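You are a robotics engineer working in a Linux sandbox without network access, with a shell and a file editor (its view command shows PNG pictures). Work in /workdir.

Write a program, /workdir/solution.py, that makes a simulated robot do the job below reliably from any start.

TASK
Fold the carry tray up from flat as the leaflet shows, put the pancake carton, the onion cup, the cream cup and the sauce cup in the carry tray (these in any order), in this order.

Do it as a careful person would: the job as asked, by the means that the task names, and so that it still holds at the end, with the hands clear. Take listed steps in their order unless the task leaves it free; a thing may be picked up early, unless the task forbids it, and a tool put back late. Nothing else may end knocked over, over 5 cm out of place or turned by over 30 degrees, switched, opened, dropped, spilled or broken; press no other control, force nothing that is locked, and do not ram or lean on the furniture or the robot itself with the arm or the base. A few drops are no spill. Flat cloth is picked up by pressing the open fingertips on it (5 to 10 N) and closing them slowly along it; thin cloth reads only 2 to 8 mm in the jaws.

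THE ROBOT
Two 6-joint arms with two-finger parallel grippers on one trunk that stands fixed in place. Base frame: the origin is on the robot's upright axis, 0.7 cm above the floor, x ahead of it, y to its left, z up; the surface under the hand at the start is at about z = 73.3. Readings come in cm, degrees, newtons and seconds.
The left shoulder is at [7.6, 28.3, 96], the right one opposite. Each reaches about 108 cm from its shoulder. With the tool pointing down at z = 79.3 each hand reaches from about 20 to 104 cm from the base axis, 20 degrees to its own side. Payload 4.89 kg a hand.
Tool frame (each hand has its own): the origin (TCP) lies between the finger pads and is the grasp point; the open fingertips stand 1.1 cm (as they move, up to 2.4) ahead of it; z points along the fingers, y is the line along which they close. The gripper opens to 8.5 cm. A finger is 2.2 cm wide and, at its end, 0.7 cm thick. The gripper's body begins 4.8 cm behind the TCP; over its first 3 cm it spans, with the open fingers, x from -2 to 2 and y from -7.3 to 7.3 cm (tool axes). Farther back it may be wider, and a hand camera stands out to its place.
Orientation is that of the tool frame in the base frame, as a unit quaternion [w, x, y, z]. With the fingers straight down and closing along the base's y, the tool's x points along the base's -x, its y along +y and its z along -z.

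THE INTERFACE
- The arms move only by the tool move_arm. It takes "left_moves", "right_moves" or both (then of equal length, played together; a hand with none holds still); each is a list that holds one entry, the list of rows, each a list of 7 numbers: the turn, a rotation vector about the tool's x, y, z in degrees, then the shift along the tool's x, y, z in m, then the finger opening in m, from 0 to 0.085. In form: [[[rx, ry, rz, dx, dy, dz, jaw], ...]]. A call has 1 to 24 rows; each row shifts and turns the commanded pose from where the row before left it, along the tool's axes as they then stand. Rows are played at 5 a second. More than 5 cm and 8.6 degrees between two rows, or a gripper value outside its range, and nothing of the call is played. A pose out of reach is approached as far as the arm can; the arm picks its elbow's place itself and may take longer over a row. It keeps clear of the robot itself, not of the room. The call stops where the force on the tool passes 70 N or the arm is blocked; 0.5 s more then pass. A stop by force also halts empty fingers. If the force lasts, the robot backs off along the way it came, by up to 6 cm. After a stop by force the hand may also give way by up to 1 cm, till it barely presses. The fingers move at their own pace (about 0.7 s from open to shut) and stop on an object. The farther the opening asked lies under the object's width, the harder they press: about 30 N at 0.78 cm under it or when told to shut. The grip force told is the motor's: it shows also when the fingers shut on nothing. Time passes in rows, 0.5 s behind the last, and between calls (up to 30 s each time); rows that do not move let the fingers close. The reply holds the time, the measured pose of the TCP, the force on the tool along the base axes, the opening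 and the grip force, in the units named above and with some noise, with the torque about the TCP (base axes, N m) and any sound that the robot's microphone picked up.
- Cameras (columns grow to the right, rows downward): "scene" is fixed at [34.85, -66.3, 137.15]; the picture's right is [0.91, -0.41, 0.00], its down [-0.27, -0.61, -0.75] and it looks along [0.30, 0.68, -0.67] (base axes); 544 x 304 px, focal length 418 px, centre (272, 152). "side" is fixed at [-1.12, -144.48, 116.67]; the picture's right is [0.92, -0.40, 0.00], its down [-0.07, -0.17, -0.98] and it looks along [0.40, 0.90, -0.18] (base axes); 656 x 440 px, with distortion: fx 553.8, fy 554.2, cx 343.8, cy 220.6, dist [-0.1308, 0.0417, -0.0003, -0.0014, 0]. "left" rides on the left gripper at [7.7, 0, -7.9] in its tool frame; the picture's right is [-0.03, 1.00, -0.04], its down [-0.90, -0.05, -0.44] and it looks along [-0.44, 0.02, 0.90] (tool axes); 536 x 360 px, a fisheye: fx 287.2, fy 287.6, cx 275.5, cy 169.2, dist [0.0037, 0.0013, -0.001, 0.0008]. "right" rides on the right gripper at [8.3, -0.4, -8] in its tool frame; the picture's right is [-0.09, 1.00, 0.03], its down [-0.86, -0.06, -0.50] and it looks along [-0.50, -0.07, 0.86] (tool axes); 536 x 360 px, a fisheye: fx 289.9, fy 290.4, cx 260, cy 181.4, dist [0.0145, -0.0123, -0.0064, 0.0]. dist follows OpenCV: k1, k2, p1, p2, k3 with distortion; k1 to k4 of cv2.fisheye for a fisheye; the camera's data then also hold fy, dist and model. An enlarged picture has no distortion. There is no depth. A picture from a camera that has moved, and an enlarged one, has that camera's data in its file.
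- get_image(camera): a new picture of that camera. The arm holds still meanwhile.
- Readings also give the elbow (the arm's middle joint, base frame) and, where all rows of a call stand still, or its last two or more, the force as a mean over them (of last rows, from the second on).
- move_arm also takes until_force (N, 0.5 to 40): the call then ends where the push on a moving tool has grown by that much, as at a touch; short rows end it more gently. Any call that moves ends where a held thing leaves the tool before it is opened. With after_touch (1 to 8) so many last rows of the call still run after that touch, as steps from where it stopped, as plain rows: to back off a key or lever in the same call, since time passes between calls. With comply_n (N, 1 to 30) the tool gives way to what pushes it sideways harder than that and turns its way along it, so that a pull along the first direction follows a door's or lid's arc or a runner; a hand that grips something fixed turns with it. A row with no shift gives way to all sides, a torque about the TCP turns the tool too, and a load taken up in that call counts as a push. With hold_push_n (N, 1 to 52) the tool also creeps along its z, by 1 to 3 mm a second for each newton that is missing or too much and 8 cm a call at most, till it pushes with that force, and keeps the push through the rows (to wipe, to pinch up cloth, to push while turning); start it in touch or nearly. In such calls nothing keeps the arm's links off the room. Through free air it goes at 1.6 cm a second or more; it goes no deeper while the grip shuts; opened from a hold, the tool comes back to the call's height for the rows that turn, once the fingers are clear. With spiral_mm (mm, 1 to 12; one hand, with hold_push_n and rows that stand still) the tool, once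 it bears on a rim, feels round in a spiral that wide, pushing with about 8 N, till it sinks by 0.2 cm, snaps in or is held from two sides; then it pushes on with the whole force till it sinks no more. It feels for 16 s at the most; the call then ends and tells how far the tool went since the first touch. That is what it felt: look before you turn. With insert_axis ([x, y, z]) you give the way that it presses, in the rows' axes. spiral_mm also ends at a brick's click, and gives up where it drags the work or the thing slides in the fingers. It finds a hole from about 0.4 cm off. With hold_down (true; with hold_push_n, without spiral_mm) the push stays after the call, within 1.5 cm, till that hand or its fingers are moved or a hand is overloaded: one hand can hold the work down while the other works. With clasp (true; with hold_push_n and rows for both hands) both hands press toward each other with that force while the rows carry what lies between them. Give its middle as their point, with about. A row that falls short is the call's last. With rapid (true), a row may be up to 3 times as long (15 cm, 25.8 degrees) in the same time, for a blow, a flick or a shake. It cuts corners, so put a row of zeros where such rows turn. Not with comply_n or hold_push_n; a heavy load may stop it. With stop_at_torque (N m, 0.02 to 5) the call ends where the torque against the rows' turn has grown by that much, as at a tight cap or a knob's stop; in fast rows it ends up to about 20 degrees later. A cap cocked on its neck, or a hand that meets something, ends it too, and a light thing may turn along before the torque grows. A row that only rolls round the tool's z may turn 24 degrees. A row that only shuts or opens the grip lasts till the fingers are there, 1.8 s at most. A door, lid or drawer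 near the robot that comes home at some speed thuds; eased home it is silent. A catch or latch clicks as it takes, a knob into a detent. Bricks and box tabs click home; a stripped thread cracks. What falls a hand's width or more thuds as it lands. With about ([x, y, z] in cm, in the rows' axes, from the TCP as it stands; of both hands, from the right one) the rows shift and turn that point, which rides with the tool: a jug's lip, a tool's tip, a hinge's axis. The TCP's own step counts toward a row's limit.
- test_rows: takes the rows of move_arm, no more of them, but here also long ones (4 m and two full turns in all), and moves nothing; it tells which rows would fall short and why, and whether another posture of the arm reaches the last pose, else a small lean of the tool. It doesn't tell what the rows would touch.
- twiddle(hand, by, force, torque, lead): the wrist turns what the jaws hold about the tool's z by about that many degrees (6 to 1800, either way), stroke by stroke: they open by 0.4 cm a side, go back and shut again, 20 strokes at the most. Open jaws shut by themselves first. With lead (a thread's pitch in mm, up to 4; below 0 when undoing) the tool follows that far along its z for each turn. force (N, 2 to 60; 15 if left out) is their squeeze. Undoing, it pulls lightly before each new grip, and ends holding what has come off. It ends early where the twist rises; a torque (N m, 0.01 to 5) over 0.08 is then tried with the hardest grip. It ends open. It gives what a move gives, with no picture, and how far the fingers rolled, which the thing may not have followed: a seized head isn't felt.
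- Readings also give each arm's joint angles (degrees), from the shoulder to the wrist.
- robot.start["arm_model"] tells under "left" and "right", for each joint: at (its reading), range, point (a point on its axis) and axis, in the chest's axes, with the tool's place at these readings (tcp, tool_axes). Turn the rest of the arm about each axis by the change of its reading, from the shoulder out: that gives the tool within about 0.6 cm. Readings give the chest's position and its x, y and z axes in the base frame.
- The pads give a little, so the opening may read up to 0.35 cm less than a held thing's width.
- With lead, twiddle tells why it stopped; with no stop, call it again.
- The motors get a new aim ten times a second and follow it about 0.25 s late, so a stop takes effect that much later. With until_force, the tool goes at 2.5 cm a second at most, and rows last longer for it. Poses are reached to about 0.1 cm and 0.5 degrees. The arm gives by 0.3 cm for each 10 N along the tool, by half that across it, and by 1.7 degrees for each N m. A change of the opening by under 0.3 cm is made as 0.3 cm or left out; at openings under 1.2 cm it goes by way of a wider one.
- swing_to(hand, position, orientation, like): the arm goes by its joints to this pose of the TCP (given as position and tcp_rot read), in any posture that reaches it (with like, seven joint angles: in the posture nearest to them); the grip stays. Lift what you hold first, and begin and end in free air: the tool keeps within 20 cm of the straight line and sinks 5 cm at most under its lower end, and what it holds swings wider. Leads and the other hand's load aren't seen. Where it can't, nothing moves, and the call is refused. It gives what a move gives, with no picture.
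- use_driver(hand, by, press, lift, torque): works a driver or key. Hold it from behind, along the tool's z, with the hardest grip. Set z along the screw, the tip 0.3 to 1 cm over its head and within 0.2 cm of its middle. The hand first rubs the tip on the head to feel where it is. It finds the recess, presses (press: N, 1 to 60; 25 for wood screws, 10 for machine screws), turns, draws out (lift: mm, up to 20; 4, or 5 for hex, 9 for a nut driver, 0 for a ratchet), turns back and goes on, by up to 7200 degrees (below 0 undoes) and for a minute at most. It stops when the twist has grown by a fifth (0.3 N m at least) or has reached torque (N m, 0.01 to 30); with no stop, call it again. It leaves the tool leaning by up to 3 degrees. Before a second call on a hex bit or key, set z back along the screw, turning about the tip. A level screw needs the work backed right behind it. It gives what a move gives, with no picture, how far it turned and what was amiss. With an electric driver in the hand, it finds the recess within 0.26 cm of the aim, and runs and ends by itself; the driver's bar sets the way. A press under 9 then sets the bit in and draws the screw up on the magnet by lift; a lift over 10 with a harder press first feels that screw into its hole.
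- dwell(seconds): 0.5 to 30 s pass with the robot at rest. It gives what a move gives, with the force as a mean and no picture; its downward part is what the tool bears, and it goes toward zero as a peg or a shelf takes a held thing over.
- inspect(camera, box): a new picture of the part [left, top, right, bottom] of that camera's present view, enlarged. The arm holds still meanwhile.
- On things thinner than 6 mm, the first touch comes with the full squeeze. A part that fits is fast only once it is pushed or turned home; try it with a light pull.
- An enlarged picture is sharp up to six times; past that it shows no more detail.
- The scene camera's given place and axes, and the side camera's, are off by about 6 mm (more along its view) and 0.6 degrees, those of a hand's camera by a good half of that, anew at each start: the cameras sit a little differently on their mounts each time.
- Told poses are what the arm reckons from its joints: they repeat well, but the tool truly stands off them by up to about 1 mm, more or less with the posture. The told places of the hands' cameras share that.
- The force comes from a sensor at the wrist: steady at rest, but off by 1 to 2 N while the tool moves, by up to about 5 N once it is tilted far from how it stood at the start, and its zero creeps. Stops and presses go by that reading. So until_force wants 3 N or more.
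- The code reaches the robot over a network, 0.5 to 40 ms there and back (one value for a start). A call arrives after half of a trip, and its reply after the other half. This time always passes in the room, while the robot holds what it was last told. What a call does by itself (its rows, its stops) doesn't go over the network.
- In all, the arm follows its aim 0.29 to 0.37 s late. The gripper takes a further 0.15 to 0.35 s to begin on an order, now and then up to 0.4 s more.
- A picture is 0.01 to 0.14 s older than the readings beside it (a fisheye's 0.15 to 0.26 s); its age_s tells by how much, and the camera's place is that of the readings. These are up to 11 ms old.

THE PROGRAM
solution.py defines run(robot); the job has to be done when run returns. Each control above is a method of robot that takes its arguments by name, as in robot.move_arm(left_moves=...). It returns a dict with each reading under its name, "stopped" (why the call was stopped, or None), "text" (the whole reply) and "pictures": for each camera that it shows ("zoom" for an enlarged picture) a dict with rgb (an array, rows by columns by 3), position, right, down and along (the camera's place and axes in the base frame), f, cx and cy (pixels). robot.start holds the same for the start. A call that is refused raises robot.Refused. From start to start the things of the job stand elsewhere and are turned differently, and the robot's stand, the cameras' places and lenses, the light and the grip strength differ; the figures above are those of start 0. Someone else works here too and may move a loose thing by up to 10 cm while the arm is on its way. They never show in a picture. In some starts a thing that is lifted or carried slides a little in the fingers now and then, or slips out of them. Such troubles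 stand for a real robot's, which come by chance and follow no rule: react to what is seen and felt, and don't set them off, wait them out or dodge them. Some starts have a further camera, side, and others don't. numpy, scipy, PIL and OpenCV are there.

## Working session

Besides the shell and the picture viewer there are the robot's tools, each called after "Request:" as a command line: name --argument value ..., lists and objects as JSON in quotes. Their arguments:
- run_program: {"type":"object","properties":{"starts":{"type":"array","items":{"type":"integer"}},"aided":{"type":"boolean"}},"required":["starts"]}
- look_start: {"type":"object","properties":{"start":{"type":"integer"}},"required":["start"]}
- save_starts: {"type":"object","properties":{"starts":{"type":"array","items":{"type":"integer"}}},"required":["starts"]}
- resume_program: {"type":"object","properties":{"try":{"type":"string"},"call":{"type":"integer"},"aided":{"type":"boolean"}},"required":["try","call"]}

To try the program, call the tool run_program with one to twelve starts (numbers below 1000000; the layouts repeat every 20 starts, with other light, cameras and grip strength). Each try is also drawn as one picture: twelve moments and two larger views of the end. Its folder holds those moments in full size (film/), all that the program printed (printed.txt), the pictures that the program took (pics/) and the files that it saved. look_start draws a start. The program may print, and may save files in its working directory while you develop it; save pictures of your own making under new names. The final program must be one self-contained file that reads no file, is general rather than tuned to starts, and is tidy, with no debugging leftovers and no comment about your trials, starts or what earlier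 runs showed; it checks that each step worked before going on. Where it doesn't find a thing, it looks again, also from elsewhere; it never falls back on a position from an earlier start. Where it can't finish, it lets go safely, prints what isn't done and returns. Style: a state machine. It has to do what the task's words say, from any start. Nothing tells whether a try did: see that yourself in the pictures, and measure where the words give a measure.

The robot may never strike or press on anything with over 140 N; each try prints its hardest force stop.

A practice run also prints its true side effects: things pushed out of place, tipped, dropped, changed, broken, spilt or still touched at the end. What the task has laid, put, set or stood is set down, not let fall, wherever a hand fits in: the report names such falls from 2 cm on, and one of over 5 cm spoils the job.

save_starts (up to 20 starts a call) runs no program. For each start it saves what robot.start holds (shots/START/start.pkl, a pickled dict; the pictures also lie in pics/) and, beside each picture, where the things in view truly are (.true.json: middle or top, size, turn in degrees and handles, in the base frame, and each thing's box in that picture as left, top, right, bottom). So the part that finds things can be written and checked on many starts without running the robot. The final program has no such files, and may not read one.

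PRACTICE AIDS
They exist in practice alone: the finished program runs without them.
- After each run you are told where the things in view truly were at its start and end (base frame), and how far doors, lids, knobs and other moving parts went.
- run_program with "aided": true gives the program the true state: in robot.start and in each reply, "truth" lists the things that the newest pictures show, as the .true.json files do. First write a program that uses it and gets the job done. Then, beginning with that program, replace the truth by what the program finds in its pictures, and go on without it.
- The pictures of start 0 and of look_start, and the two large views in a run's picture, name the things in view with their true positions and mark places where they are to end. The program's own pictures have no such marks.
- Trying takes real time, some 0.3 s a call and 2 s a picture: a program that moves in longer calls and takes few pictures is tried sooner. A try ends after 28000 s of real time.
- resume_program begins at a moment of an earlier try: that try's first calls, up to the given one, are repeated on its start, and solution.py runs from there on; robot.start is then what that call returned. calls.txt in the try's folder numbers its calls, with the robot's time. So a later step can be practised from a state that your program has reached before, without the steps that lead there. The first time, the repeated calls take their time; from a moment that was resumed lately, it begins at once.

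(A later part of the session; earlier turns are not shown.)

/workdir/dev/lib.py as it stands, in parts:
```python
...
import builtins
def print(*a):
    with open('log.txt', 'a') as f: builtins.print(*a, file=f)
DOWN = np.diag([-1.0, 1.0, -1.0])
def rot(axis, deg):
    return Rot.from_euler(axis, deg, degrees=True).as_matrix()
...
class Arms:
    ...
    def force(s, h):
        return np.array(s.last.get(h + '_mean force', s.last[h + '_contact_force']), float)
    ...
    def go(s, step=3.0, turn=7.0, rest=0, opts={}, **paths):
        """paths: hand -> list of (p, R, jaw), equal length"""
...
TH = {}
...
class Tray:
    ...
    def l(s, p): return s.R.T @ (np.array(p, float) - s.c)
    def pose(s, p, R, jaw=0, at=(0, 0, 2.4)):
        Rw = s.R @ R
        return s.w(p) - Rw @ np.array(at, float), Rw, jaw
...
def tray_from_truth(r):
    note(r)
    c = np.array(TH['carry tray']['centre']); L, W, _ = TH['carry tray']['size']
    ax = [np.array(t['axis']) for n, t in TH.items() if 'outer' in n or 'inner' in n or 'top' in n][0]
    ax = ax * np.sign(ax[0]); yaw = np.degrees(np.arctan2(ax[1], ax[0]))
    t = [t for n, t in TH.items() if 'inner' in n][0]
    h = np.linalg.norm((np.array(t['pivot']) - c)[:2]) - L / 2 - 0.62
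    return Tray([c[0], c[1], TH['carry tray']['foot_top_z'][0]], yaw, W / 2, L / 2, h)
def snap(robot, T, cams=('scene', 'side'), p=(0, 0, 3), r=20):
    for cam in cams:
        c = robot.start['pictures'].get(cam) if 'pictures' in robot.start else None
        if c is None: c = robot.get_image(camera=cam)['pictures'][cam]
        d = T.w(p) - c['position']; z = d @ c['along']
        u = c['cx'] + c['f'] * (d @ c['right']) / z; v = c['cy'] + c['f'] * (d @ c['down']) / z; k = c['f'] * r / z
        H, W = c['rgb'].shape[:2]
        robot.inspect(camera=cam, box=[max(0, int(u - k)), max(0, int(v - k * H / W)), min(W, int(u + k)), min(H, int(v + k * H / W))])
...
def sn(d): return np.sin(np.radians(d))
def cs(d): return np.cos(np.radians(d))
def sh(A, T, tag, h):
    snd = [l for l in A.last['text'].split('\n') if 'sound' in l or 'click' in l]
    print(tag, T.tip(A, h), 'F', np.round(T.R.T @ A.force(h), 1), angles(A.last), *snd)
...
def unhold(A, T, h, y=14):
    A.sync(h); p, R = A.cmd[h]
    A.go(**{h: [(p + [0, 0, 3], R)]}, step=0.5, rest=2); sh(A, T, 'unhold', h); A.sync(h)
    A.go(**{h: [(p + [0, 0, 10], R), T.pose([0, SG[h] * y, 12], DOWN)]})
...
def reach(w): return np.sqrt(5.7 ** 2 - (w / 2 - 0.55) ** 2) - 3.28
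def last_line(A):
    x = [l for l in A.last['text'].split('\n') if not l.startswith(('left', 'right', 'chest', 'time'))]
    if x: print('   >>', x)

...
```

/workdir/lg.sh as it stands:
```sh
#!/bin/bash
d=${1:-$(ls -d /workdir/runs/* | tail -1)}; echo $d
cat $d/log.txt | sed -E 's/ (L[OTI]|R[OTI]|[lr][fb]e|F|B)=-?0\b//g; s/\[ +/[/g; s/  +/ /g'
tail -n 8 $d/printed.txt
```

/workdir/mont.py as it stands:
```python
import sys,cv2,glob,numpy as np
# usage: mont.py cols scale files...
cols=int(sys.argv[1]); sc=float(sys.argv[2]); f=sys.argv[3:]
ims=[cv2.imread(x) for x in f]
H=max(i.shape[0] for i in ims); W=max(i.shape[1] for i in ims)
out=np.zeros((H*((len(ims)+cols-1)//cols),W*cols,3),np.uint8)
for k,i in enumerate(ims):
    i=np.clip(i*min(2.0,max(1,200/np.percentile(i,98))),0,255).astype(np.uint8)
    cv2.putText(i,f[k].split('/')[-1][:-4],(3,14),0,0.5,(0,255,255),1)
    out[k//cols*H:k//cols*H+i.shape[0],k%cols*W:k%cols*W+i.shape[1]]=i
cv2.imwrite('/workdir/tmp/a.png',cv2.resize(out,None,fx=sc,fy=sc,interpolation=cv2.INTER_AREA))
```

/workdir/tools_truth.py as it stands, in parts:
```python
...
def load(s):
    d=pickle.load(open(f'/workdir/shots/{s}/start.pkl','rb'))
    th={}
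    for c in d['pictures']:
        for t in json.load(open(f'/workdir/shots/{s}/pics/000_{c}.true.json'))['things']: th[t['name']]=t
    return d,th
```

Request:
resume_program --try "runs/020_start6" --call 84 --aided true

```text
start 6: the program ran to its end; ended at 288 s after 24 calls; force stops 0; side effects: carry is still touched; picture: runs/021_start6/film.png
truly, at the start (base frame, cm): carry tray middle [52.5, 0.0, 74.4], turned -91.0 degrees; pancake carton middle [45.8, 33.5, 76.3], turned 147.0 degrees; carry tray inside top [52.9, 0.0, 74.6], turned -91.0 degrees; onion cup middle [57.8, 34.6, 75.9], turned -116.0 degrees; cream cup middle [45.4, -27.5, 75.9], turned -41.0 degrees; sauce cup middle [64.7, -25.7, 75.9], turned -94.0 degrees; carry tray right inner wall middle [52.2, -17.4, 74.4], turned to 0.0 degrees (shut 90.0, open 0.0); carry tray right wall top middle [52.2, -14.6, 74.4], turned to 0.0 degrees (shut 90.0, open 0.0); carry tray right back ear middle [62.4, -12.6, 74.4], turned to 0.0 degrees (shut 90.0, open 0.0); carry tray right outer wall middle [52.3, -11.8, 74.4], turned to 0.0 degrees (shut 90.0, open 0.0); carry tray right front ear middle [42.1, -12.2, 74.4], turned to 0.0 degrees (shut 90.0, open 0.0); carry tray back wall middle [62.8, -0.1, 74.4], turned to 0.0 degrees (shut 90.0, open 0.0); carry tray left inner wall middle [52.8, 17.4, 74.4], turned to 0.0 degrees (shut 90.0, open 0.0); carry tray left wall top middle [52.7, 14.7, 74.4], turned to 0.0 degrees (shut 90.0, open 0.0); carry tray front wall middle [42.2, 0.2, 74.4], turned to 0.0 degrees (shut 90.0, open 0.0); carry tray left back ear middle [62.9, 12.3, 74.4], turned to 0.0 degrees (shut 90.0, open 0.0)
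truly, at the end (base frame, cm): carry tray middle [52.4, 0.0, 74.4], turned -91.0 degrees; pancake carton middle [45.8, 33.5, 76.3], turned 147.0 degrees; carry tray inside top [52.8, 0.0, 74.6], turned -91.0 degrees; onion cup middle [57.8, 34.6, 75.9], turned -116.0 degrees; cream cup middle [45.4, -27.5, 75.9], turned -41.0 degrees; sauce cup middle [64.7, -25.7, 75.9], turned -94.0 degrees; carry tray left outer wall middle [52.5, 11.8, 74.4], turned to 0.1 degrees (shut 90.0, open 0.0); carry tray left wall top middle [52.5, 14.6, 74.4], turned to -0.0 degrees (shut 90.0, open 0.0); carry tray right inner wall middle [52.3, -11.5, 80.0], turned to 67.5 degrees (shut 90.0, open 0.0); carry tray left back ear middle [61.2, 12.3, 76.7], turned to -12.1 degrees (shut 90.0, open 0.0); carry tray back wall middle [60.4, -0.1, 76.9], turned to 85.0 degrees (shut 90.0, open 0.0); carry tray front wall middle [44.3, 0.0, 76.9], turned to 85.1 degrees (shut 90.0, open 0.0); carry tray left front ear middle [43.7, 12.4, 76.7], turned to -12.9 degrees (shut 90.0, open 0.0); carry tray left inner wall middle [52.5, 17.4, 74.4], turned to -0.0 degrees (shut 90.0, open 0.0); carry tray right wall top middle [52.2, -13.2, 78.0], turned to 29.0 degrees (shut 90.0, open 0.0); carry tray right front ear middle [47.7, -9.3, 77.1], turned to 84.4 degrees (shut 90.0, open 0.0)
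truly, parts that move: carry tray right inner wall turns from 90 (shut) to 0 (open) degrees: 0 at the start, 0 to 131.2 on the way, 67.5 at the end; carry tray right wall top turns from 90 (shut) to 0 (open) degrees: 0 at the start, 0 to 59.5 on the way, 29 at the end; carry tray right back ear turns from 90 (shut) to 0 (open) degrees: 0 at the start, 0 to 90 on the way, 82.2 at the end; carry tray right outer wall turns from 90 (shut) to 0 (open) degrees: 0 at the start, 0 to 90.7 on the way, 39 at the end; carry tray right front ear turns from 90 (shut) to 0 (open) degrees: 0 at the start, 0 to 90 on the way, 84.4 at the end; carry tray back wall turns from 90 (shut) to 0 (open) degrees: 0 at the start, 0 to 85 on the way, 85 at the end; carry tray left inner wall turns from 90 (shut) to 0 (open) degrees: 0 at the start, 0 to 0 on the way, -0 at the end; carry tray left wall top turns from 90 (shut) to 0 (open) degrees: 0 at the start, 0 to 0 on the way, -0 at the end
```

```bash
cd /workdir && ./lg.sh | cut -c1-220
```

```text
/workdir/runs/021_start6
top [-0. -8.71 6.2 ] F [0.5 0.4 -0.3] F=85 B=85 lbe=-12 rfe=84 rbe=82 RO=37 RT=30 RI=72 tray [52.4, 0.0, 74.4] -90.0 t0
z 5.6 [-0.03 -8.75 5.6 ] F [0.5 0.3 -0.6] F=85 B=85 lbe=-12 rfe=84 rbe=82 RO=37 RT=30 RI=72 tray [52.4, 0.0, 74.4] -90.0 t0
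z 5.3 [0.01 -8.76 5.27] F [0.4 0.4 0. ] F=85 B=85 lbe=-12 rfe=84 rbe=82 RO=37 RT=30 RI=71 tray [52.4, 0.0, 74.4] -90.0 t0
z 5.0 [-0.06 -8.76 5. ] F [0.3 0.3 -0. ] F=85 B=85 lbe=-12 rfe=84 rbe=82 RO=37 RT=30 RI=71 tray [52.4, 0.0, 74.4] -90.0 t0
z 4.7 [-0.02 -8.79 4.75] F [0.2 0.4 0.2] F=85 B=85 lbe=-12 rfe=84 rbe=82 RO=37 RT=30 RI=71 tray [52.4, 0.0, 74.4] -90.0 t0
z 4.4 [0.01 -8.7 4.41] F [0.2 0.1 -0. ] F=85 B=85 lbe=-12 rfe=84 rbe=82 RO=38 RT=30 RI=71 tray [52.4, 0.0, 74.4] -90.0 t0
rel [-0.04 -8.71 5.88] F [-0.2 0.6 -0.6] F=85 B=85 lbe=-12 rfe=84 rbe=82 RO=39 RT=30 RI=70 tray [52.4, 0.0, 74.4] -90.0 t0
in [0.03 -5.28 1.9 ] F [-0.4 0.1 -0.3] F=85 B=85 lbe=-12 rfe=84 rbe=82 RO=41 RT=30 RI=70 tray [52.4, 0.0, 74.4] -90.0 t0
v 2.0 [-0. -6.15 1.69] F [-0.4 0.4 -0.5] F=85 B=85 lbe=-12 rfe=84 rbe=82 RO=41 RT=30 RI=70 tray [52.4, 0.0, 74.4] -90.0 t0
v 1.6 [0.01 -6.61 1.72] F [-0.5 0.3 -0.6] F=85 B=85 lbe=-12 rfe=84 rbe=82 RO=41 RT=30 RI=70 tray [52.4, 0.0, 74.4] -90.0 t0
v 1.3 [0.03 -6.84 1.76] F [0.1 0.3 -0.8] F=85 B=85 lbe=-12 rfe=84 rbe=82 RO=41 RT=30 RI=70 tray [52.4, 0.0, 74.4] -90.0 t0
v 1.0 [-0.03 -7.16 1.87] F [0. 0.4 -0.2] F=85 B=85 lbe=-12 rfe=84 rbe=82 RO=41 RT=30 RI=70 tray [52.4, 0.0, 74.4] -90.0 t0
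v 0.7 [-0.02 -7.47 1.89] F [-0.1 0.8 -0. ] F=85 B=85 lbe=-12 rfe=84 rbe=82 RO=41 RT=30 RI=70 tray [52.4, 0.0, 74.4] -90.0 t0
v 0.5 [0.02 -7.71 1.75] F [-0.2 0.7 -0.4] F=85 B=85 lbe=-12 rfe=84 rbe=82 RO=41 RT=30 RI=70 tray [52.4, 0.0, 74.4] -90.0 t0
v 0.5 [0.01 -7.72 1.29] F [-0.3 0.2 -0.4] F=85 B=85 lbe=-12 rfe=84 rbe=82 RO=41 RT=30 RI=70 tray [52.4, 0.0, 74.4] -90.0 t0
rel [-0.02 -5.26 1.84] F [-0.5 -0.3 -0.6] F=85 B=85 lbe=-12 rfe=84 rbe=82 RO=41 RT=30 RI=70 tray [52.4, 0.0, 74.4] -90.0 t0
top [0.05 -8.78 6.2 ] F [-0.3 0.6 -0.3] F=85 B=85 lbe=-12 rfe=84 rbe=82 RO=39 RT=30 RI=69 tray [52.4, 0.0, 74.4] -90.0 t0
z 5.6 [-0.01 -8.8 5.59] F [-0. 0.2 -0.2] F=85 B=85 lbe=-12 rfe=84 rbe=82 RO=38 RT=30 RI=69 tray [52.4, 0.0, 74.4] -90.0 t0
z 5.3 [-0.05 -8.8 5.31] F [-0.2 0.1 -0.6] F=85 B=85 lbe=-12 rfe=84 rbe=82 RO=38 RT=30 RI=69 tray [52.4, 0.0, 74.4] -90.0 t0
z 5.0 [-0.01 -8.83 5.07] F [-0.3 0.2 -0.2] F=85 B=85 lbe=-12 rfe=84 rbe=82 RO=38 RT=30 RI=69 tray [52.4, 0.0, 74.4] -90.0 t0
z 4.7 [-0.07 -8.81 4.68] F [-0.2 0.3 -0.3] F=85 B=85 lbe=-12 rfe=84 rbe=82 RO=38 RT=30 RI=69 tray [52.4, 0.0, 74.4] -90.0 t0
z 4.4 [-0.02 -8.76 4.43] F [0.1 0.2 0. ] F=85 B=85 lbe=-12 rfe=84 rbe=82 RO=39 RT=30 RI=69 tray [52.4, 0.0, 74.4] -91.0 t0
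rel [-0.08 -8.75 11.94] F [-0.3 0.1 -0.6] F=85 B=85 lfe=-13 lbe=-12 rfe=84 RT=29 RI=68 tray [52.4, 0.0, 74.4] -91.0 t0
```

```bash
cd /workdir && cat > dev/e1.py <<'EOF'
def run(robot):
    A = Arms(robot); T = Tray([52.35, 0.1, 74.3], -0.5, 7.8, 9.3, 4.98)
    h='right'; e=-1
    R0 = rot('z', -90 * e) @ DOWN
    def Q(v, z, side=-1.1, tilt=0):
        return T.pose([0, e * (T.b - v), z], rot('x', e * tilt) @ R0, 0, (side, 0, 2.4))
    def steps(tag, ps, lim=30):
        for p in ps:
            ok = A.go(right=[Q(*p)], step=0.3, rest=2); sh(A, T, tag + str(p[:2]), h); last_line(A)
            if np.linalg.norm(A.force(h))>lim or not ok: break
    A.go(right=[Q(-0.1, 6.3)], step=0.6)
    steps('top', [(-0.3,6.3,0),(0.0,5.9,0),(0.4,5.5,0),(0.8,5.2,0),(1.1,4.9,0),(1.3,4.6,0)])
    steps('slide', [(0.8,4.9,1.1),(1.3,4.2,1.1),(1.8,3.2,1.1,3),(2.3,2.0,1.1,6)])
    steps('push', [(v,z,1.1,6) for v, z in [(1.9,1.8),(1.6,1.8),(1.3,1.9),(1.0,2.0),(0.7,2.0),(0.5,1.8),(0.5,1.4)]], 18)
    A.go(right=[Q(2.6,2,1.1,6)], step=0.6, rest=3); sh(A, T, 'rel', h)
    robot.inspect(camera='left', box=[40,60,220,220])
EOF
cat dev/lib.py dev/e1.py > solution.py
cat > lg.sh <<'EOF'
#!/bin/bash
d=${1:-$(ls -d /workdir/runs/* | tail -1)}; echo $d
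cat $d/log.txt | sed -E 's/ (L[OTI]|R[OTI]|[lr][fb]e|F|B)=-?0\b//g; s/ [lr][fb]e=-1[0-9]//g; s/\[ +/[/g; s/  +/ /g'
tail -n 8 $d/printed.txt
EOF
```

```text
(no output)
```

Request:
resume_program --try "runs/019_start6" --call 67 --aided true

```text
start 6: the program ran to its end; ended at 230 s after 13 calls; force stops 2, the hardest at 79 N; side effects: carry is still touched; carry right inner is still touched; picture: runs/022_start6/film.png
truly, at the start (base frame, cm): carry tray middle [52.5, 0.0, 74.4], turned -91.0 degrees; pancake carton middle [45.8, 33.5, 76.3], turned 147.0 degrees; carry tray inside top [52.9, 0.0, 74.6], turned -91.0 degrees; onion cup middle [57.8, 34.6, 75.9], turned -116.0 degrees; cream cup middle [45.4, -27.5, 75.9], turned -41.0 degrees; sauce cup middle [64.7, -25.7, 75.9], turned -94.0 degrees; carry tray right inner wall middle [52.2, -17.4, 74.4], turned to 0.0 degrees (shut 90.0, open 0.0); carry tray right wall top middle [52.2, -14.6, 74.4], turned to 0.0 degrees (shut 90.0, open 0.0); carry tray right back ear middle [62.4, -12.6, 74.4], turned to 0.0 degrees (shut 90.0, open 0.0); carry tray right outer wall middle [52.3, -11.8, 74.4], turned to 0.0 degrees (shut 90.0, open 0.0); carry tray right front ear middle [42.1, -12.2, 74.4], turned to 0.0 degrees (shut 90.0, open 0.0); carry tray back wall middle [62.8, -0.1, 74.4], turned to 0.0 degrees (shut 90.0, open 0.0); carry tray left inner wall middle [52.8, 17.4, 74.4], turned to 0.0 degrees (shut 90.0, open 0.0); carry tray left wall top middle [52.7, 14.7, 74.4], turned to 0.0 degrees (shut 90.0, open 0.0); carry tray front wall middle [42.2, 0.2, 74.4], turned to 0.0 degrees (shut 90.0, open 0.0); carry tray left back ear middle [62.9, 12.3, 74.4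], turned to 0.0 degrees (shut 90.0, open 0.0)
truly, at the end (base frame, cm): carry tray middle [52.6, 0.7, 74.4], turned -90.0 degrees; pancake carton middle [45.8, 33.5, 76.3], turned 147.0 degrees; carry tray inside top [53.0, 0.7, 74.6], turned -90.0 degrees; onion cup middle [57.8, 34.6, 75.9], turned -116.0 degrees; cream cup middle [45.4, -27.5, 75.9], turned -41.0 degrees; sauce cup middle [64.7, -25.7, 75.9], turned -94.0 degrees; carry tray right wall top middle [52.6, -7.2, 79.5], turned to 43.2 degrees (shut 90.0, open 0.0); carry tray right inner wall middle [52.6, -4.5, 79.6], turned to 36.4 degrees (shut 90.0, open 0.0); carry tray right outer wall middle [52.6, -8.1, 76.9], turned to 102.6 degrees (shut 90.0, open 0.0); carry tray left outer wall middle [52.6, 12.5, 74.5], turned to 0.9 degrees (shut 90.0, open 0.0); carry tray right back ear middle [59.5, -5.3, 77.2], turned to 150.4 degrees (shut 90.0, open 0.0); carry tray right front ear middle [45.7, -5.3, 77.2], turned to 150.3 degrees (shut 90.0, open 0.0); carry tray left wall top middle [52.6, 15.3, 74.5], turned to -0.0 degrees (shut 90.0, open 0.0); carry tray back wall middle [61.2, 0.7, 76.8], turned to 72.6 degrees (shut 90.0, open 0.0); carry tray front wall middle [44.1, 0.7, 76.8], turned to 72.7 degrees (shut 90.0, open 0.0); carry tray left back ear middle [61.8, 13.1, 76.5], turned to -11.1 degrees (shut 90.0, open 0.0)
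truly, parts that move: carry tray right inner wall turns from 90 (shut) to 0 (open) degrees: 0 at the start, 0 to 79.3 on the way, 36.4 at the end; carry tray right wall top turns from 90 (shut) to 0 (open) degrees: 0 at the start, 0 to 53.5 on the way, 43.2 at the end; carry tray right back ear turns from 90 (shut) to 0 (open) degrees: 0 at the start, 0 to 153.7 on the way, 150.4 at the end; carry tray right outer wall turns from 90 (shut) to 0 (open) degrees: 0 at the start, 0 to 104.4 on the way, 102.6 at the end; carry tray right front ear turns from 90 (shut) to 0 (open) degrees: 0 at the start, 0 to 153.5 on the way, 150.3 at the end; carry tray back wall turns from 90 (shut) to 0 (open) degrees: 0 at the start, 0 to 83.1 on the way, 72.6 at the end; carry tray left inner wall turns from 90 (shut) to 0 (open) degrees: 0 at the start, 0 to 0 on the way, -0 at the end; carry tray left wall top turns from 90 (shut) to 0 (open) degrees: 0 at the start, 0 to 0 on the way, -0 at the end
```

```bash
cd /workdir && ./lg.sh | cut -c1-220
```

```text
/workdir/runs/022_start6
top(-0.3, 6.3) [-0.01 -9.53 6.41] F [-0.1 -2. 0.4] F=83 B=82 rfe=90 rbe=90 RO=90 RT=3 RI=55 tray [52.4, 0.1, 74.4] -90.0 t0
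top(0.0, 5.9) [0.04 -9.3 6.12] F [0.2 -3. 3. ] F=83 B=82 rfe=90 rbe=90 RO=90 RT=6 RI=70 tray [52.4, 0.1, 74.4] -90.0 t0
top(0.4, 5.5) [0.06 -8.88 5.86] F [-1.4 -4.8 7.5] F=83 B=82 rfe=106 rbe=103 RO=92 RT=9 RI=79 tray [52.4, 0.1, 74.4] -90.0 t0
top(0.8, 5.2) [0.07 -8.63 5.8 ] F [-3.1 -7.1 13.7] F=83 B=82 rfe=125 rbe=118 RO=93 RT=12 RI=76 tray [52.4, 0.1, 74.4] -90.0 t0
top(1.1, 4.9) [0.1 -8.35 5.75] F [-2.4 -8.8 19.5] F=83 B=82 rfe=147 rbe=138 RO=95 RT=17 RI=76 tray [52.4, 0.1, 74.4] -90.0 t0
top(1.3, 4.6) [0.1 -7.92 5.65] F [-3.4 -4.2 23.2] B=76 rfe=145 rbe=145 RO=100 RT=18 RI=70 tray [52.4, 0.1, 74.4] -90.0 t0
slide(0.8, 4.9) [0.09 -7.54 5.59] F [-0.9 -7.6 15. ] B=72 rfe=151 rbe=150 RO=104 RT=18 RI=64 tray [52.4, 0.1, 74.4] -90.0 t0
slide(1.3, 4.2) [0.15 -7.15 5.38] F [-4.1 -12.2 26.8] B=72 rfe=152 rbe=152 RO=104 RT=42 RI=36 tray [52.3, 0.1, 74.4] -90.0 t0
slide(1.8, 3.2) [0.18 -6.95 5.29] F [-8.7 -27.5 50.8] B=72 rfe=154 rbe=154 RO=104 RT=54 RI=22 tray [52.4, 0.1, 74.4] -90.0 t0
STOPPED stopped in row 4 (right hand): the force on the tool passed its limit at 76 N (the reading
push(1.9, 1.8) [0.31 -6.84 5.48] F [-2.2 -1.5 6.7] B=72 rfe=150 rbe=150 RO=103 RT=42 RI=37 tray [52.4, 0.2, 74.4] -90.0 t0
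 >> ['stops so far: 1, the hardest at 76 N', 'stopped in row 4 (right hand): the force on the tool passed its limit at 76 N (the readings are from after the stop); the commanded pose is now the measured one']
STOPPED stopped in row 7 (right hand): the force on the tool passed its limit at 79 N (the reading
rel [0.57 -6.27 5.49] F [-2.6 -1.3 7.2] F=73 B=73 rfe=150 rbe=150 LO=1 RO=103 RT=43 RI=36 tray [52.6, 0.7, 74.4] -90.0 t0
```

```bash
cd /workdir && cat > dev/e1.py <<'EOF'
def run(robot):
    A = Arms(robot); T = Tray([52.35, 0.1, 74.3], -0.5, 7.8, 9.3, 4.98)
    h='right'; e=-1; o='left'; X=-4.5
    def Q(v, z, w=0, jaw=None, tilt=0):
        return T.pose([X, e * (T.b - v), z], rot('x', -e*tilt) @ DOWN, w if jaw is None else jaw, (0, -e * w / 2, reach(w)))
    A.go(right=[Q(-8.5, 11, tilt=20), Q(-8.5, 1.2, tilt=20)], rest=1); sh(A, T, 'low', h)
    A.go(right=[Q(-6, 1.4, tilt=20), Q(-3.8, 3.0, tilt=10)], step=0.6, rest=3); sh(A, T, 'raise', h)
    A.go(right=[Q(-1.7, 3.6)], step=0.6, rest=3); sh(A, T, 'raise', h)
    A.last = robot.dwell(seconds=6)
    def P(t):
        rt = 10; r = 3.6
        return 0.65 * sn(rt) + r * sn(t) - 0.15 * cs(t) - np.interp(t, [70, 100], [0.8, 0]), T.h + 0.15 + 0.65 * cs(rt) + r * cs(t) + 0.15 * sn(t)
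    A.go(right=[Q(-1.7, 5.0), Q(-0.8, 6.2), Q(*P(55)), Q(*P(70)), Q(3.2, 6.3)], step=0.6, rest=3); sh(A, T, 'over', h)
    W = 5.2
    A.go(right=[Q(3.2, 6.3, w) for w in np.linspace(1.2, W, 11)], rest=3); sh(A, T, 'open', h)
    for ts in [(90,100,110),(120,130),(140,150)]:
        A.go(right=[Q(*P(t), W) for t in ts], step=0.5, rest=3); sh(A, T, 'roll %d' % ts[-1], h)
    v, z = P(150)
    A.go(right=[Q(v, zz, w) for w, zz in zip(np.linspace(W, v + 0.3, 8)[1:], np.linspace(z, 1.5, 7))], rest=4); sh(A, T, 'straddle', h); print(A.last['right_gripper_width'])
    for w in [1.5, 0.9]:
        ok = A.go(right=[Q(max(w, 0.95) - 0.15, 1.2, max(w, 0.95), w)], rest=6); sh(A, T, 'pinch %.1f' % w, h); print('   ', A.last['right_gripper_width'], A.last['right_grip_force'], A.force('left')); last_line(A)
    unhold(A, T, o, 9); sh(A, T, 'free', h)
    Ro = rot('x', e*25) @ rot('z', 90*e) @ DOWN
    L = lambda z: T.pose([4.5, e*(T.b-0.6), z], Ro, 0)
    A.go(left=[T.pose([4.5, 5, 10], Ro, 0), L(8), L(6.3)], step=2, rest=2); sh(A, T, 'above', o); last_line(A)
    snap(robot, T, p=(0, -8, 8), r=18)
    for z in [5.5,5.2,4.9,4.6,4.3,4.0,3.7]:
        ok = A.go(left=[L(z)], step=0.3, rest=3); sh(A, T, 'z %.1f' % z, o); print('   ', A.last['right_gripper_width'], A.last['right_grip_force'], A.force('right')); last_line(A)
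        if np.linalg.norm(A.force(o))>42 or not ok: break
    A.go(left=[L(8), T.pose([4.5, 5, 10], Ro, 0)], step=1, rest=2); sh(A, T, 'off', o)
    A.go(right=[Q(2.3, 1.5, 4)], rest=6); sh(A, T, 'open', h); last_line(A)
    robot.get_image(camera='left')
EOF
cat dev/lib.py dev/e1.py > solution.py
```

```text
(no output)
```

Request:
resume_program --try "runs/016_start6" --call 64 --aided true

```text
start 6: the program ran to its end; ended at 257 s after 27 calls; force stops 0; side effects: the hand isn't clear of carry; picture: runs/023_start6/film.png
truly, at the start (base frame, cm): carry tray middle [52.5, 0.0, 74.4], turned -91.0 degrees; pancake carton middle [45.8, 33.5, 76.3], turned 147.0 degrees; carry tray inside top [52.9, 0.0, 74.6], turned -91.0 degrees; onion cup middle [57.8, 34.6, 75.9], turned -116.0 degrees; cream cup middle [45.4, -27.5, 75.9], turned -41.0 degrees; sauce cup middle [64.7, -25.7, 75.9], turned -94.0 degrees; carry tray right inner wall middle [52.2, -17.4, 74.4], turned to 0.0 degrees (shut 90.0, open 0.0); carry tray right wall top middle [52.2, -14.6, 74.4], turned to 0.0 degrees (shut 90.0, open 0.0); carry tray right back ear middle [62.4, -12.6, 74.4], turned to 0.0 degrees (shut 90.0, open 0.0); carry tray right outer wall middle [52.3, -11.8, 74.4], turned to 0.0 degrees (shut 90.0, open 0.0); carry tray right front ear middle [42.1, -12.2, 74.4], turned to 0.0 degrees (shut 90.0, open 0.0); carry tray back wall middle [62.8, -0.1, 74.4], turned to 0.0 degrees (shut 90.0, open 0.0); carry tray left inner wall middle [52.8, 17.4, 74.4], turned to 0.0 degrees (shut 90.0, open 0.0); carry tray left wall top middle [52.7, 14.7, 74.4], turned to 0.0 degrees (shut 90.0, open 0.0); carry tray front wall middle [42.2, 0.2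, 74.4], turned to 0.0 degrees (shut 90.0, open 0.0); carry tray left back ear middle [62.9, 12.3, 74.4], turned to 0.0 degrees (shut 90.0, open 0.0)
truly, at the end (base frame, cm): carry tray middle [52.4, 0.0, 74.4], turned -91.0 degrees; pancake carton middle [45.8, 33.5, 76.3], turned 147.0 degrees; carry tray inside top [52.8, 0.0, 74.6], turned -91.0 degrees; onion cup middle [57.8, 34.6, 75.9], turned -116.0 degrees; cream cup middle [45.4, -27.5, 75.9], turned -41.0 degrees; sauce cup middle [64.7, -25.7, 75.9], turned -94.0 degrees; carry tray right front ear middle [47.8, -9.0, 77.0], turned to 89.6 degrees (shut 90.0, open 0.0); carry tray right inner wall middle [52.3, -8.6, 77.2], turned to 107.5 degrees (shut 90.0, open 0.0); carry tray right outer wall middle [52.3, -9.3, 76.9], turned to 89.8 degrees (shut 90.0, open 0.0); carry tray right wall top middle [52.3, -9.0, 79.5], turned to 71.3 degrees (shut 90.0, open 0.0); carry tray right back ear middle [56.7, -9.0, 77.0], turned to 89.6 degrees (shut 90.0, open 0.0); carry tray front wall middle [44.4, 0.1, 76.9], turned to 86.8 degrees (shut 90.0, open 0.0); carry tray back wall middle [60.3, -0.1, 76.9], turned to 86.8 degrees (shut 90.0, open 0.0); carry tray left back ear middle [61.1, 12.3, 76.7], turned to -12.1 degrees (shut 90.0, open 0.0); carry tray left outer wall middle [52.5, 11.8, 74.4], turned to 0.0 degrees (shut 90.0, open 0.0); carry tray left wall top middle [52.5, 14.6, 74.4], turned to -0.0 degrees (shut 90.0, open 0.0)
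truly, parts that move: carry tray right inner wall turns from 90 (shut) to 0 (open) degrees: 0 at the start, 0 to 138.4 on the way, 107.5 at the end; carry tray right wall top turns from 90 (shut) to 0 (open) degrees: 0 at the start, 0 to 79.8 on the way, 71.3 at the end; carry tray right back ear turns from 90 (shut) to 0 (open) degrees: 0 at the start, 0 to 90 on the way, 89.6 at the end; carry tray right outer wall turns from 90 (shut) to 0 (open) degrees: 0 at the start, 0 to 90.6 on the way, 89.8 at the end; carry tray right front ear turns from 90 (shut) to 0 (open) degrees: 0 at the start, 0 to 90 on the way, 89.6 at the end; carry tray back wall turns from 90 (shut) to 0 (open) degrees: 0 at the start, 0 to 86.8 on the way, 86.8 at the end; carry tray left inner wall turns from 90 (shut) to 0 (open) degrees: 0 at the start, 0 to 0 on the way, -0 at the end; carry tray left wall top turns from 90 (shut) to 0 (open) degrees: 0 at the start, 0 to 0 on the way, -0 at the end
```

```bash
cd /workdir && ./lg.sh | cut -c1-220
```

```text
/workdir/runs/023_start6
low [-4.58 -17.8 1.28] F [1. 0.2 -0.4] F=84 B=83 rfe=84 RO=28 RT=1 RI=53 tray [52.4, 0.1, 74.4] -90.0 t0
raise [-4.56 -13.19 3.15] F [0.7 -3.4 0.6] F=84 B=82 rfe=85 rbe=84 RO=60 RT=2 RI=53 tray [52.4, 0.1, 74.4] -90.0 t0
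raise [-4.53 -11.02 3.69] F [0. -2.2 0.2] F=83 B=82 rfe=89 rbe=89 RO=87 RT=2 RI=53 tray [52.4, 0.1, 74.4] -90.0 t0
over [-4.51 -6.12 6.34] F [1. -0.7 1.3] F=83 B=82 rfe=89 RO=87 RT=6 RI=80 tray [52.4, 0.1, 74.4] -91.0 t0
open [-4.53 -8.68 6.02] F [-0. 0.2 1.2] F=83 B=82 rfe=88 rbe=88 RO=80 RT=7 RI=86 tray [52.4, 0.1, 74.4] -91.0 t0
roll 110 [-4.53 -8.41 4.44] F [-0.9 0.7 1.6] F=83 B=82 rfe=89 rbe=88 RO=83 RT=9 RI=102 tray [52.4, 0.1, 74.4] -91.0 t0
roll 130 [-4.51 -8.75 3.41] F [-1.2 5. 2.3] F=83 B=83 rfe=89 rbe=88 RO=84 RT=9 RI=115 tray [52.4, 0.1, 74.4] -90.0 t0
roll 150 [-4.55 -9.64 2.49] F [0.5 7.9 0.6] F=86 B=85 rfe=89 rbe=89 RO=88 RT=9 RI=132 tray [52.4, 0.1, 74.4] -90.0 t0
straddle [-4.47 -8.32 1.77] F [0.1 2.9 4.7] F=86 B=86 rfe=90 rbe=90 RO=90 RT=15 RI=138 tray [52.4, 0.1, 74.4] -90.0 t0
2.4
pinch 1.5 [-4.49 -8.58 1.39] F [1.7 6.6 3.2] F=86 B=86 rfe=90 rbe=90 RO=90 RT=32 RI=132 tray [52.4, 0.1, 74.4] -90.0 t0
 1.89 10.8 [-0.71 2.23 40.56]
pinch 0.9 [-4.48 -8.81 1.29] F [3. 8. -0.4] F=87 B=87 rfe=90 rbe=90 RO=91 RT=45 RI=127 tray [52.4, 0.1, 74.4] -90.0 t0
 1.34 12.2 [-0.9 2.06 40.7 ]
unhold [-0. 5.77 1.6 ] F [-0.8 -0.4 -0.4] F=87 B=87 rfe=90 rbe=90 RO=91 RT=51 RI=124 tray [52.3, 0.0, 74.5] -90.0 t1
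free [-4.54 -8.99 1.25] F [0.3 0.5 -0.6] F=87 rfe=90 rbe=90 RO=91 RT=53 RI=123 tray [52.3, 0.0, 74.5] -90.0 t1
above [4.56 -8.68 6.27] F [-0.6 0. 0.4] F=87 B=87 rfe=90 rbe=90 RO=90 RT=55 RI=122 tray [52.3, 0.0, 74.4] -90.0 t0
z 5.5 [4.54 -8.68 5.46] F [-0.8 -0.3 0.4] F=87 B=87 rfe=90 rbe=90 RO=90 RT=55 RI=122 tray [52.3, 0.0, 74.4] -90.0 t0
 1.09 4.9 [0.16 0.44 -0.57]
z 5.2 [4.57 -8.7 5.38] F [-1.8 0.3 5.2] F=87 B=87 rfe=90 rbe=90 RO=90 RT=55 RI=122 tray [52.3, 0.0, 74.4] -90.0 t0
 1.09 5.1 [0.31 0.35 -0.57]
z 4.9 [4.57 -8.71 5.35] F [-3.2 1.1 10.7] F=87 B=87 rfe=90 rbe=90 RO=90 RT=56 RI=121 tray [52.3, 0.0, 74.4] -90.0 t0
 1.09 4.3 [0.95 -0.06 -0.57]
z 4.6 [4.58 -8.71 5.35] F [-4.6 1.9 17. ] F=87 B=87 rfe=90 rbe=90 RO=90 RT=57 RI=120 tray [52.3, 0.0, 74.5] -91.0 t0
 1.02 3.4 [1.92 -0.74 -0.58]
STOPPED stopped in row 4 (right hand): the held thing left the tool; the commanded pose is now the
z 4.3 [4.6 -8.63 5.16] F [-5.3 3.4 20.6] F=87 B=87 rfe=90 rbe=90 RO=90 RT=80 RI=101 tray [52.4, 0.0, 74.4] -91.0 t0
 0.96 22.8 [2.33 -1.73 -0.98]
 >> ['stopped in row 4 (right hand): the held thing left the tool; the commanded pose is now the measured one']
off [4.56 4.96 9.91] F [-0.8 -0.5 0.3] F=87 B=87 rfe=90 rbe=90 RO=90 RT=80 RI=101 tray [52.4, 0.1, 74.4] -91.0 t0
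open [-4.53 -9.14 1.33] F [0.2 0.4 -0.7] F=87 B=87 rfe=90 rbe=90 RO=90 RT=71 RI=108 tray [52.4, 0.0, 74.4] -91.0 t0
```

```bash
cd /workdir && tail -3 runs/023_start6/calls.txt; cat > dev/e1.py <<'EOF'
def run(robot):
    A = Arms(robot); T = Tray([52.35, 0.05, 74.3], -0.5, 7.8, 9.3, 4.98)
    h='right'; e=-1; o='left'; X=-4.5
    Ro = rot('x', e*25) @ rot('z', 90*e) @ DOWN
    L = lambda z: T.pose([4.5, e*(T.b-0.6), z], Ro, 0)
    A.go(left=[T.pose([4.5, 5, 10], Ro, 0), L(8), L(6.3)], step=2, rest=2); sh(A, T, 'above', o); last_line(A)
    for z in [5.0,4.6,4.3,4.0,3.7,3.4,3.1]:
        ok = A.go(left=[L(z)], step=0.3, rest=3); sh(A, T, 'z %.1f' % z, o); last_line(A)
        if np.linalg.norm(A.force(o))>42 or not ok: break
    A.go(left=[L(6)], step=1, rest=2); sh(A, T, 'off', o)
    A.go(left=[L(z)], step=0.3, rest=3); sh(A, T, 'z %.1f' % z, o); last_line(A)
    A.last = robot.dwell(seconds=10)
    A.go(left=[L(8), T.pose([4.5, 5, 10], Ro, 0)], step=1, rest=2); sh(A, T, 'off', o)
    for i in range(3):
        robot.dwell(seconds=30); A.go(left=[A.cmd[o]]); sh(A, T, 'wait', o)
    robot.get_image(camera='left')
    robot.inspect(camera='left', box=[170,100,370,240])
EOF
cat dev/lib.py dev/e1.py > solution.py
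```

```text
89 254.3 s move_arm
90 257.3 s move_arm
91 257.3 s get_image
```

Request:
resume_program --try "runs/023_start6" --call 90 --aided true

```text
start 6: the program ran to its end; ended at 386 s after 20 calls; force stops 0; side effects: the hand isn't clear of carry; picture: runs/024_start6/film.png
truly, at the start (base frame, cm): carry tray middle [52.5, 0.0, 74.4], turned -91.0 degrees; pancake carton middle [45.8, 33.5, 76.3], turned 147.0 degrees; carry tray inside top [52.9, 0.0, 74.6], turned -91.0 degrees; onion cup middle [57.8, 34.6, 75.9], turned -116.0 degrees; cream cup middle [45.4, -27.5, 75.9], turned -41.0 degrees; sauce cup middle [64.7, -25.7, 75.9], turned -94.0 degrees; carry tray right inner wall middle [52.2, -17.4, 74.4], turned to 0.0 degrees (shut 90.0, open 0.0); carry tray right wall top middle [52.2, -14.6, 74.4], turned to 0.0 degrees (shut 90.0, open 0.0); carry tray right back ear middle [62.4, -12.6, 74.4], turned to 0.0 degrees (shut 90.0, open 0.0); carry tray right outer wall middle [52.3, -11.8, 74.4], turned to 0.0 degrees (shut 90.0, open 0.0); carry tray right front ear middle [42.1, -12.2, 74.4], turned to 0.0 degrees (shut 90.0, open 0.0); carry tray back wall middle [62.8, -0.1, 74.4], turned to 0.0 degrees (shut 90.0, open 0.0); carry tray left inner wall middle [52.8, 17.4, 74.4], turned to 0.0 degrees (shut 90.0, open 0.0); carry tray left wall top middle [52.7, 14.7, 74.4], turned to 0.0 degrees (shut 90.0, open 0.0); carry tray front wall middle [42.2, 0.2, 74.4], turned to 0.0 degrees (shut 90.0, open 0.0); carry tray left back ear middle [62.9, 12.3, 74.4], turned to 0.0 degrees (shut 90.0, open 0.0)
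truly, at the end (base frame, cm): carry tray middle [52.6, -0.1, 74.4], turned -91.0 degrees; pancake carton middle [45.8, 33.5, 76.3], turned 147.0 degrees; carry tray inside top [53.1, -0.1, 74.6], turned -91.0 degrees; onion cup middle [57.8, 34.6, 75.9], turned -116.0 degrees; cream cup middle [45.4, -27.5, 75.9], turned -41.0 degrees; sauce cup middle [64.7, -25.7, 75.9], turned -94.0 degrees; carry tray right front ear middle [48.1, -9.1, 76.9], turned to 89.6 degrees (shut 90.0, open 0.0); carry tray right outer wall middle [52.5, -9.5, 76.9], turned to 89.5 degrees (shut 90.0, open 0.0); carry tray right inner wall middle [52.5, -8.8, 76.9], turned to 85.1 degrees (shut 90.0, open 0.0); carry tray right wall top middle [52.5, -9.1, 79.4], turned to 95.1 degrees (shut 90.0, open 0.0); carry tray right back ear middle [56.9, -9.2, 76.9], turned to 89.6 degrees (shut 90.0, open 0.0); carry tray front wall middle [44.8, 0.0, 76.9], turned to 88.0 degrees (shut 90.0, open 0.0); carry tray back wall middle [60.5, -0.2, 76.9], turned to 88.0 degrees (shut 90.0, open 0.0); carry tray left back ear middle [61.4, 12.1, 76.8], turned to -12.1 degrees (shut 90.0, open 0.0); carry tray left outer wall middle [52.8, 11.7, 74.4], turned to 0.0 degrees (shut 90.0, open 0.0); carry tray left wall top middle [52.9, 14.5, 74.4], turned to -0.0 degrees (shut 90.0, open 0.0)
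truly, parts that move: carry tray right inner wall turns from 90 (shut) to 0 (open) degrees: 0 at the start, 0 to 138.4 on the way, 85.1 at the end; carry tray right wall top turns from 90 (shut) to 0 (open) degrees: 0 at the start, 0 to 95.3 on the way, 95.1 at the end; carry tray right back ear turns from 90 (shut) to 0 (open) degrees: 0 at the start, 0 to 90 on the way, 89.6 at the end; carry tray right outer wall turns from 90 (shut) to 0 (open) degrees: 0 at the start, 0 to 90.6 on the way, 89.5 at the end; carry tray right front ear turns from 90 (shut) to 0 (open) degrees: 0 at the start, 0 to 90 on the way, 89.6 at the end; carry tray back wall turns from 90 (shut) to 0 (open) degrees: 0 at the start, 0 to 88 on the way, 88 at the end; carry tray left inner wall turns from 90 (shut) to 0 (open) degrees: 0 at the start, 0 to 0 on the way, -0 at the end; carry tray left wall top turns from 90 (shut) to 0 (open) degrees: 0 at the start, 0 to 0 on the way, -0 at the end
```

```bash
cd /workdir && ./lg.sh | cut -c1-220;  d=$(ls -d runs/* | tail -1); python3 mont.py 2 1.3 $(ls $d/pics/*.png)
```

```text
/workdir/runs/024_start6
above [4.43 -8.6 6.24] F [-0.7 -0.2 0.6] F=87 B=87 rfe=90 rbe=90 RO=90 RT=71 RI=108 tray [52.4, 0.0, 74.4] -91.0 t0
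z 5.0 [4.44 -8.64 5.26] F [-2.6 0.5 8.1] F=87 B=87 rfe=90 rbe=90 RO=90 RT=71 RI=108 tray [52.4, 0.0, 74.4] -91.0 t0
z 4.6 [4.47 -8.64 5.15] F [-4. 1.5 14.6] F=87 B=87 rfe=90 rbe=90 RO=90 RT=80 RI=99 tray [52.4, 0.0, 74.4] -91.0 t0 heard: click, click
 >> ['heard: click, click']
z 4.3 [4.47 -8.65 5.13] F [-5. 1.7 20. ] F=88 B=88 rfe=90 rbe=90 RO=90 RT=80 RI=99 tray [52.4, 0.0, 74.4] -91.0 t0
z 4.0 [4.48 -8.63 5.05] F [-6.2 2.7 25.4] F=88 B=88 rfe=90 rbe=90 RO=90 RT=88 RI=92 tray [52.4, 0.0, 74.5] -91.0 t0
z 3.7 [4.51 -8.63 4.98] F [-7.2 3. 29.2] F=88 B=88 rfe=90 rbe=90 RO=90 RT=95 RI=85 tray [52.4, 0.0, 74.5] -91.0 t0
z 3.4 [4.55 -8.66 4.97] F [-9.2 3.9 36.4] F=88 B=88 rfe=90 rbe=90 RO=90 RT=95 RI=85 tray [52.5, 0.0, 74.5] -91.0 t0
z 3.1 [4.58 -8.68 4.98] F [-8. 3.9 40.3] F=88 B=88 rfe=90 rbe=90 RO=90 RT=95 RI=85 tray [52.5, 0.0, 74.5] -91.0 t0
off [4.45 -8.62 5.96] F [-0.8 -0. -0.2] F=88 B=88 rfe=90 rbe=90 RO=90 RT=95 RI=85 tray [52.5, 0.0, 74.4] -91.0 t0
z 3.1 [4.52 -8.72 4.98] F [-10. 4.3 40.3] F=88 B=88 rfe=90 rbe=90 RO=89 RT=95 RI=85 tray [52.6, -0.1, 74.5] -91.0 t0
off [4.44 5.1 9.92] F [-0.9 -0.5 -0.2] F=88 B=88 rfe=90 rbe=90 RO=90 RT=95 RI=85 tray [52.6, -0.1, 74.4] -91.0 t0
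wait [4.44 5.1 9.92] F [-1. -0.6 -0. ] F=88 B=88 rfe=90 rbe=90 RO=90 RT=95 RI=85 tray [52.6, -0.1, 74.4] -91.0 t0
wait [4.44 5.1 9.92] F [-1. -0.6 0. ] F=88 B=88 rfe=90 rbe=90 RO=90 RT=95 RI=85 tray [52.6, -0.1, 74.4] -91.0 t0
wait [4.44 5.1 9.92] F [-1. -0.5 0. ] F=88 B=88 rfe=90 rbe=90 RO=90 RT=95 RI=85 tray [52.6, -0.1, 74.4] -91.0 t0
```

View /workdir/tmp/a.png

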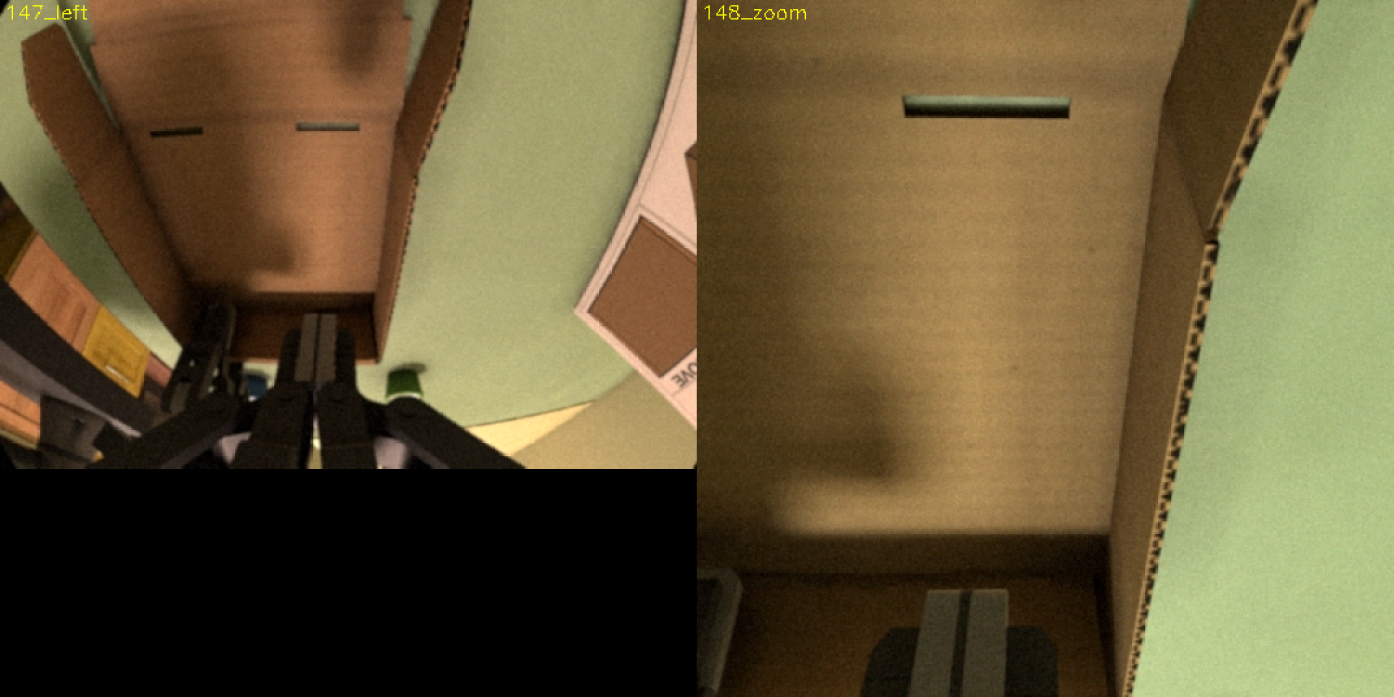

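```bash
cd /workdir && cat tools_truth.py && cat > tmp/lay.py <<'EOF'
import sys; sys.path.insert(0,'/workdir')
from tools_truth import load
import numpy as np, cv2
exec(open('/workdir/dev/lib.py').read().replace("def print","def print_"))
ims=[]
for s in range(20):
    st,t=load(s); TH.clear()
    T=tray_from_truth({'truth':list(t.values())})
    im=np.full((300,400,3),255,np.uint8); k=4.2
    P=lambda p:(int(200-k*p[1]),int(190-k*p[0]))
    def rect(c,sz,yaw,col):
        R=rot('z',yaw); pts=[T.l(np.array(c)+R@[i*sz[0]/2,j*sz[1]/2,0]) for i,j in[(1,1),(1,-1),(-1,-1),(-1,1)]]
        cv2.polylines(im,[np.array([P(p) for p in pts])],True,col,1)
    a,b,h=T.a,T.b,T.h
    cv2.rectangle(im,P((a,b+2*h+.4)),P((-a,-b-2*h-.4)),(0,80,140),1);cv2.rectangle(im,P((a+h,b+.9*a-.35)),P((-a-h,-b-.9*a+.35)),(0,80,140),1)
    for n,x in t.items():
        if 'cup' in n: cv2.circle(im,P(T.l(x['centre'])),int(k*x['size'][0]/2),{'o':(0,0,255),'c':(255,0,0),'s':(0,160,0)}[n[0]],-1)
        elif 'carton' in n: rect(x['centre'],x['size'],x['yaw'],(0,160,200))
        elif 'leaflet' in n: rect(x['centre'],x['size'],x['yaw'],(0,0,0))
    for y in(28,-28): cv2.line(im,P(T.l([7.6,y,0])),P(T.l([40,y,0])),(150,150,150),2)
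    cv2.putText(im,str(s),(5,20),0,0.7,(0,0,0),2); ims.append(im)
cv2.imwrite('/workdir/tmp/a.png',np.vstack([np.hstack(ims[i:i+4]) for i in range(0,20,4)]))
EOF
python3 tmp/lay.py
```

```text
import pickle, json, numpy as np, glob
def load(s):
    d=pickle.load(open(f'/workdir/shots/{s}/start.pkl','rb'))
    th={}
    for c in d['pictures']:
        for t in json.load(open(f'/workdir/shots/{s}/pics/000_{c}.true.json'))['things']: th[t['name']]=t
    return d,th
```

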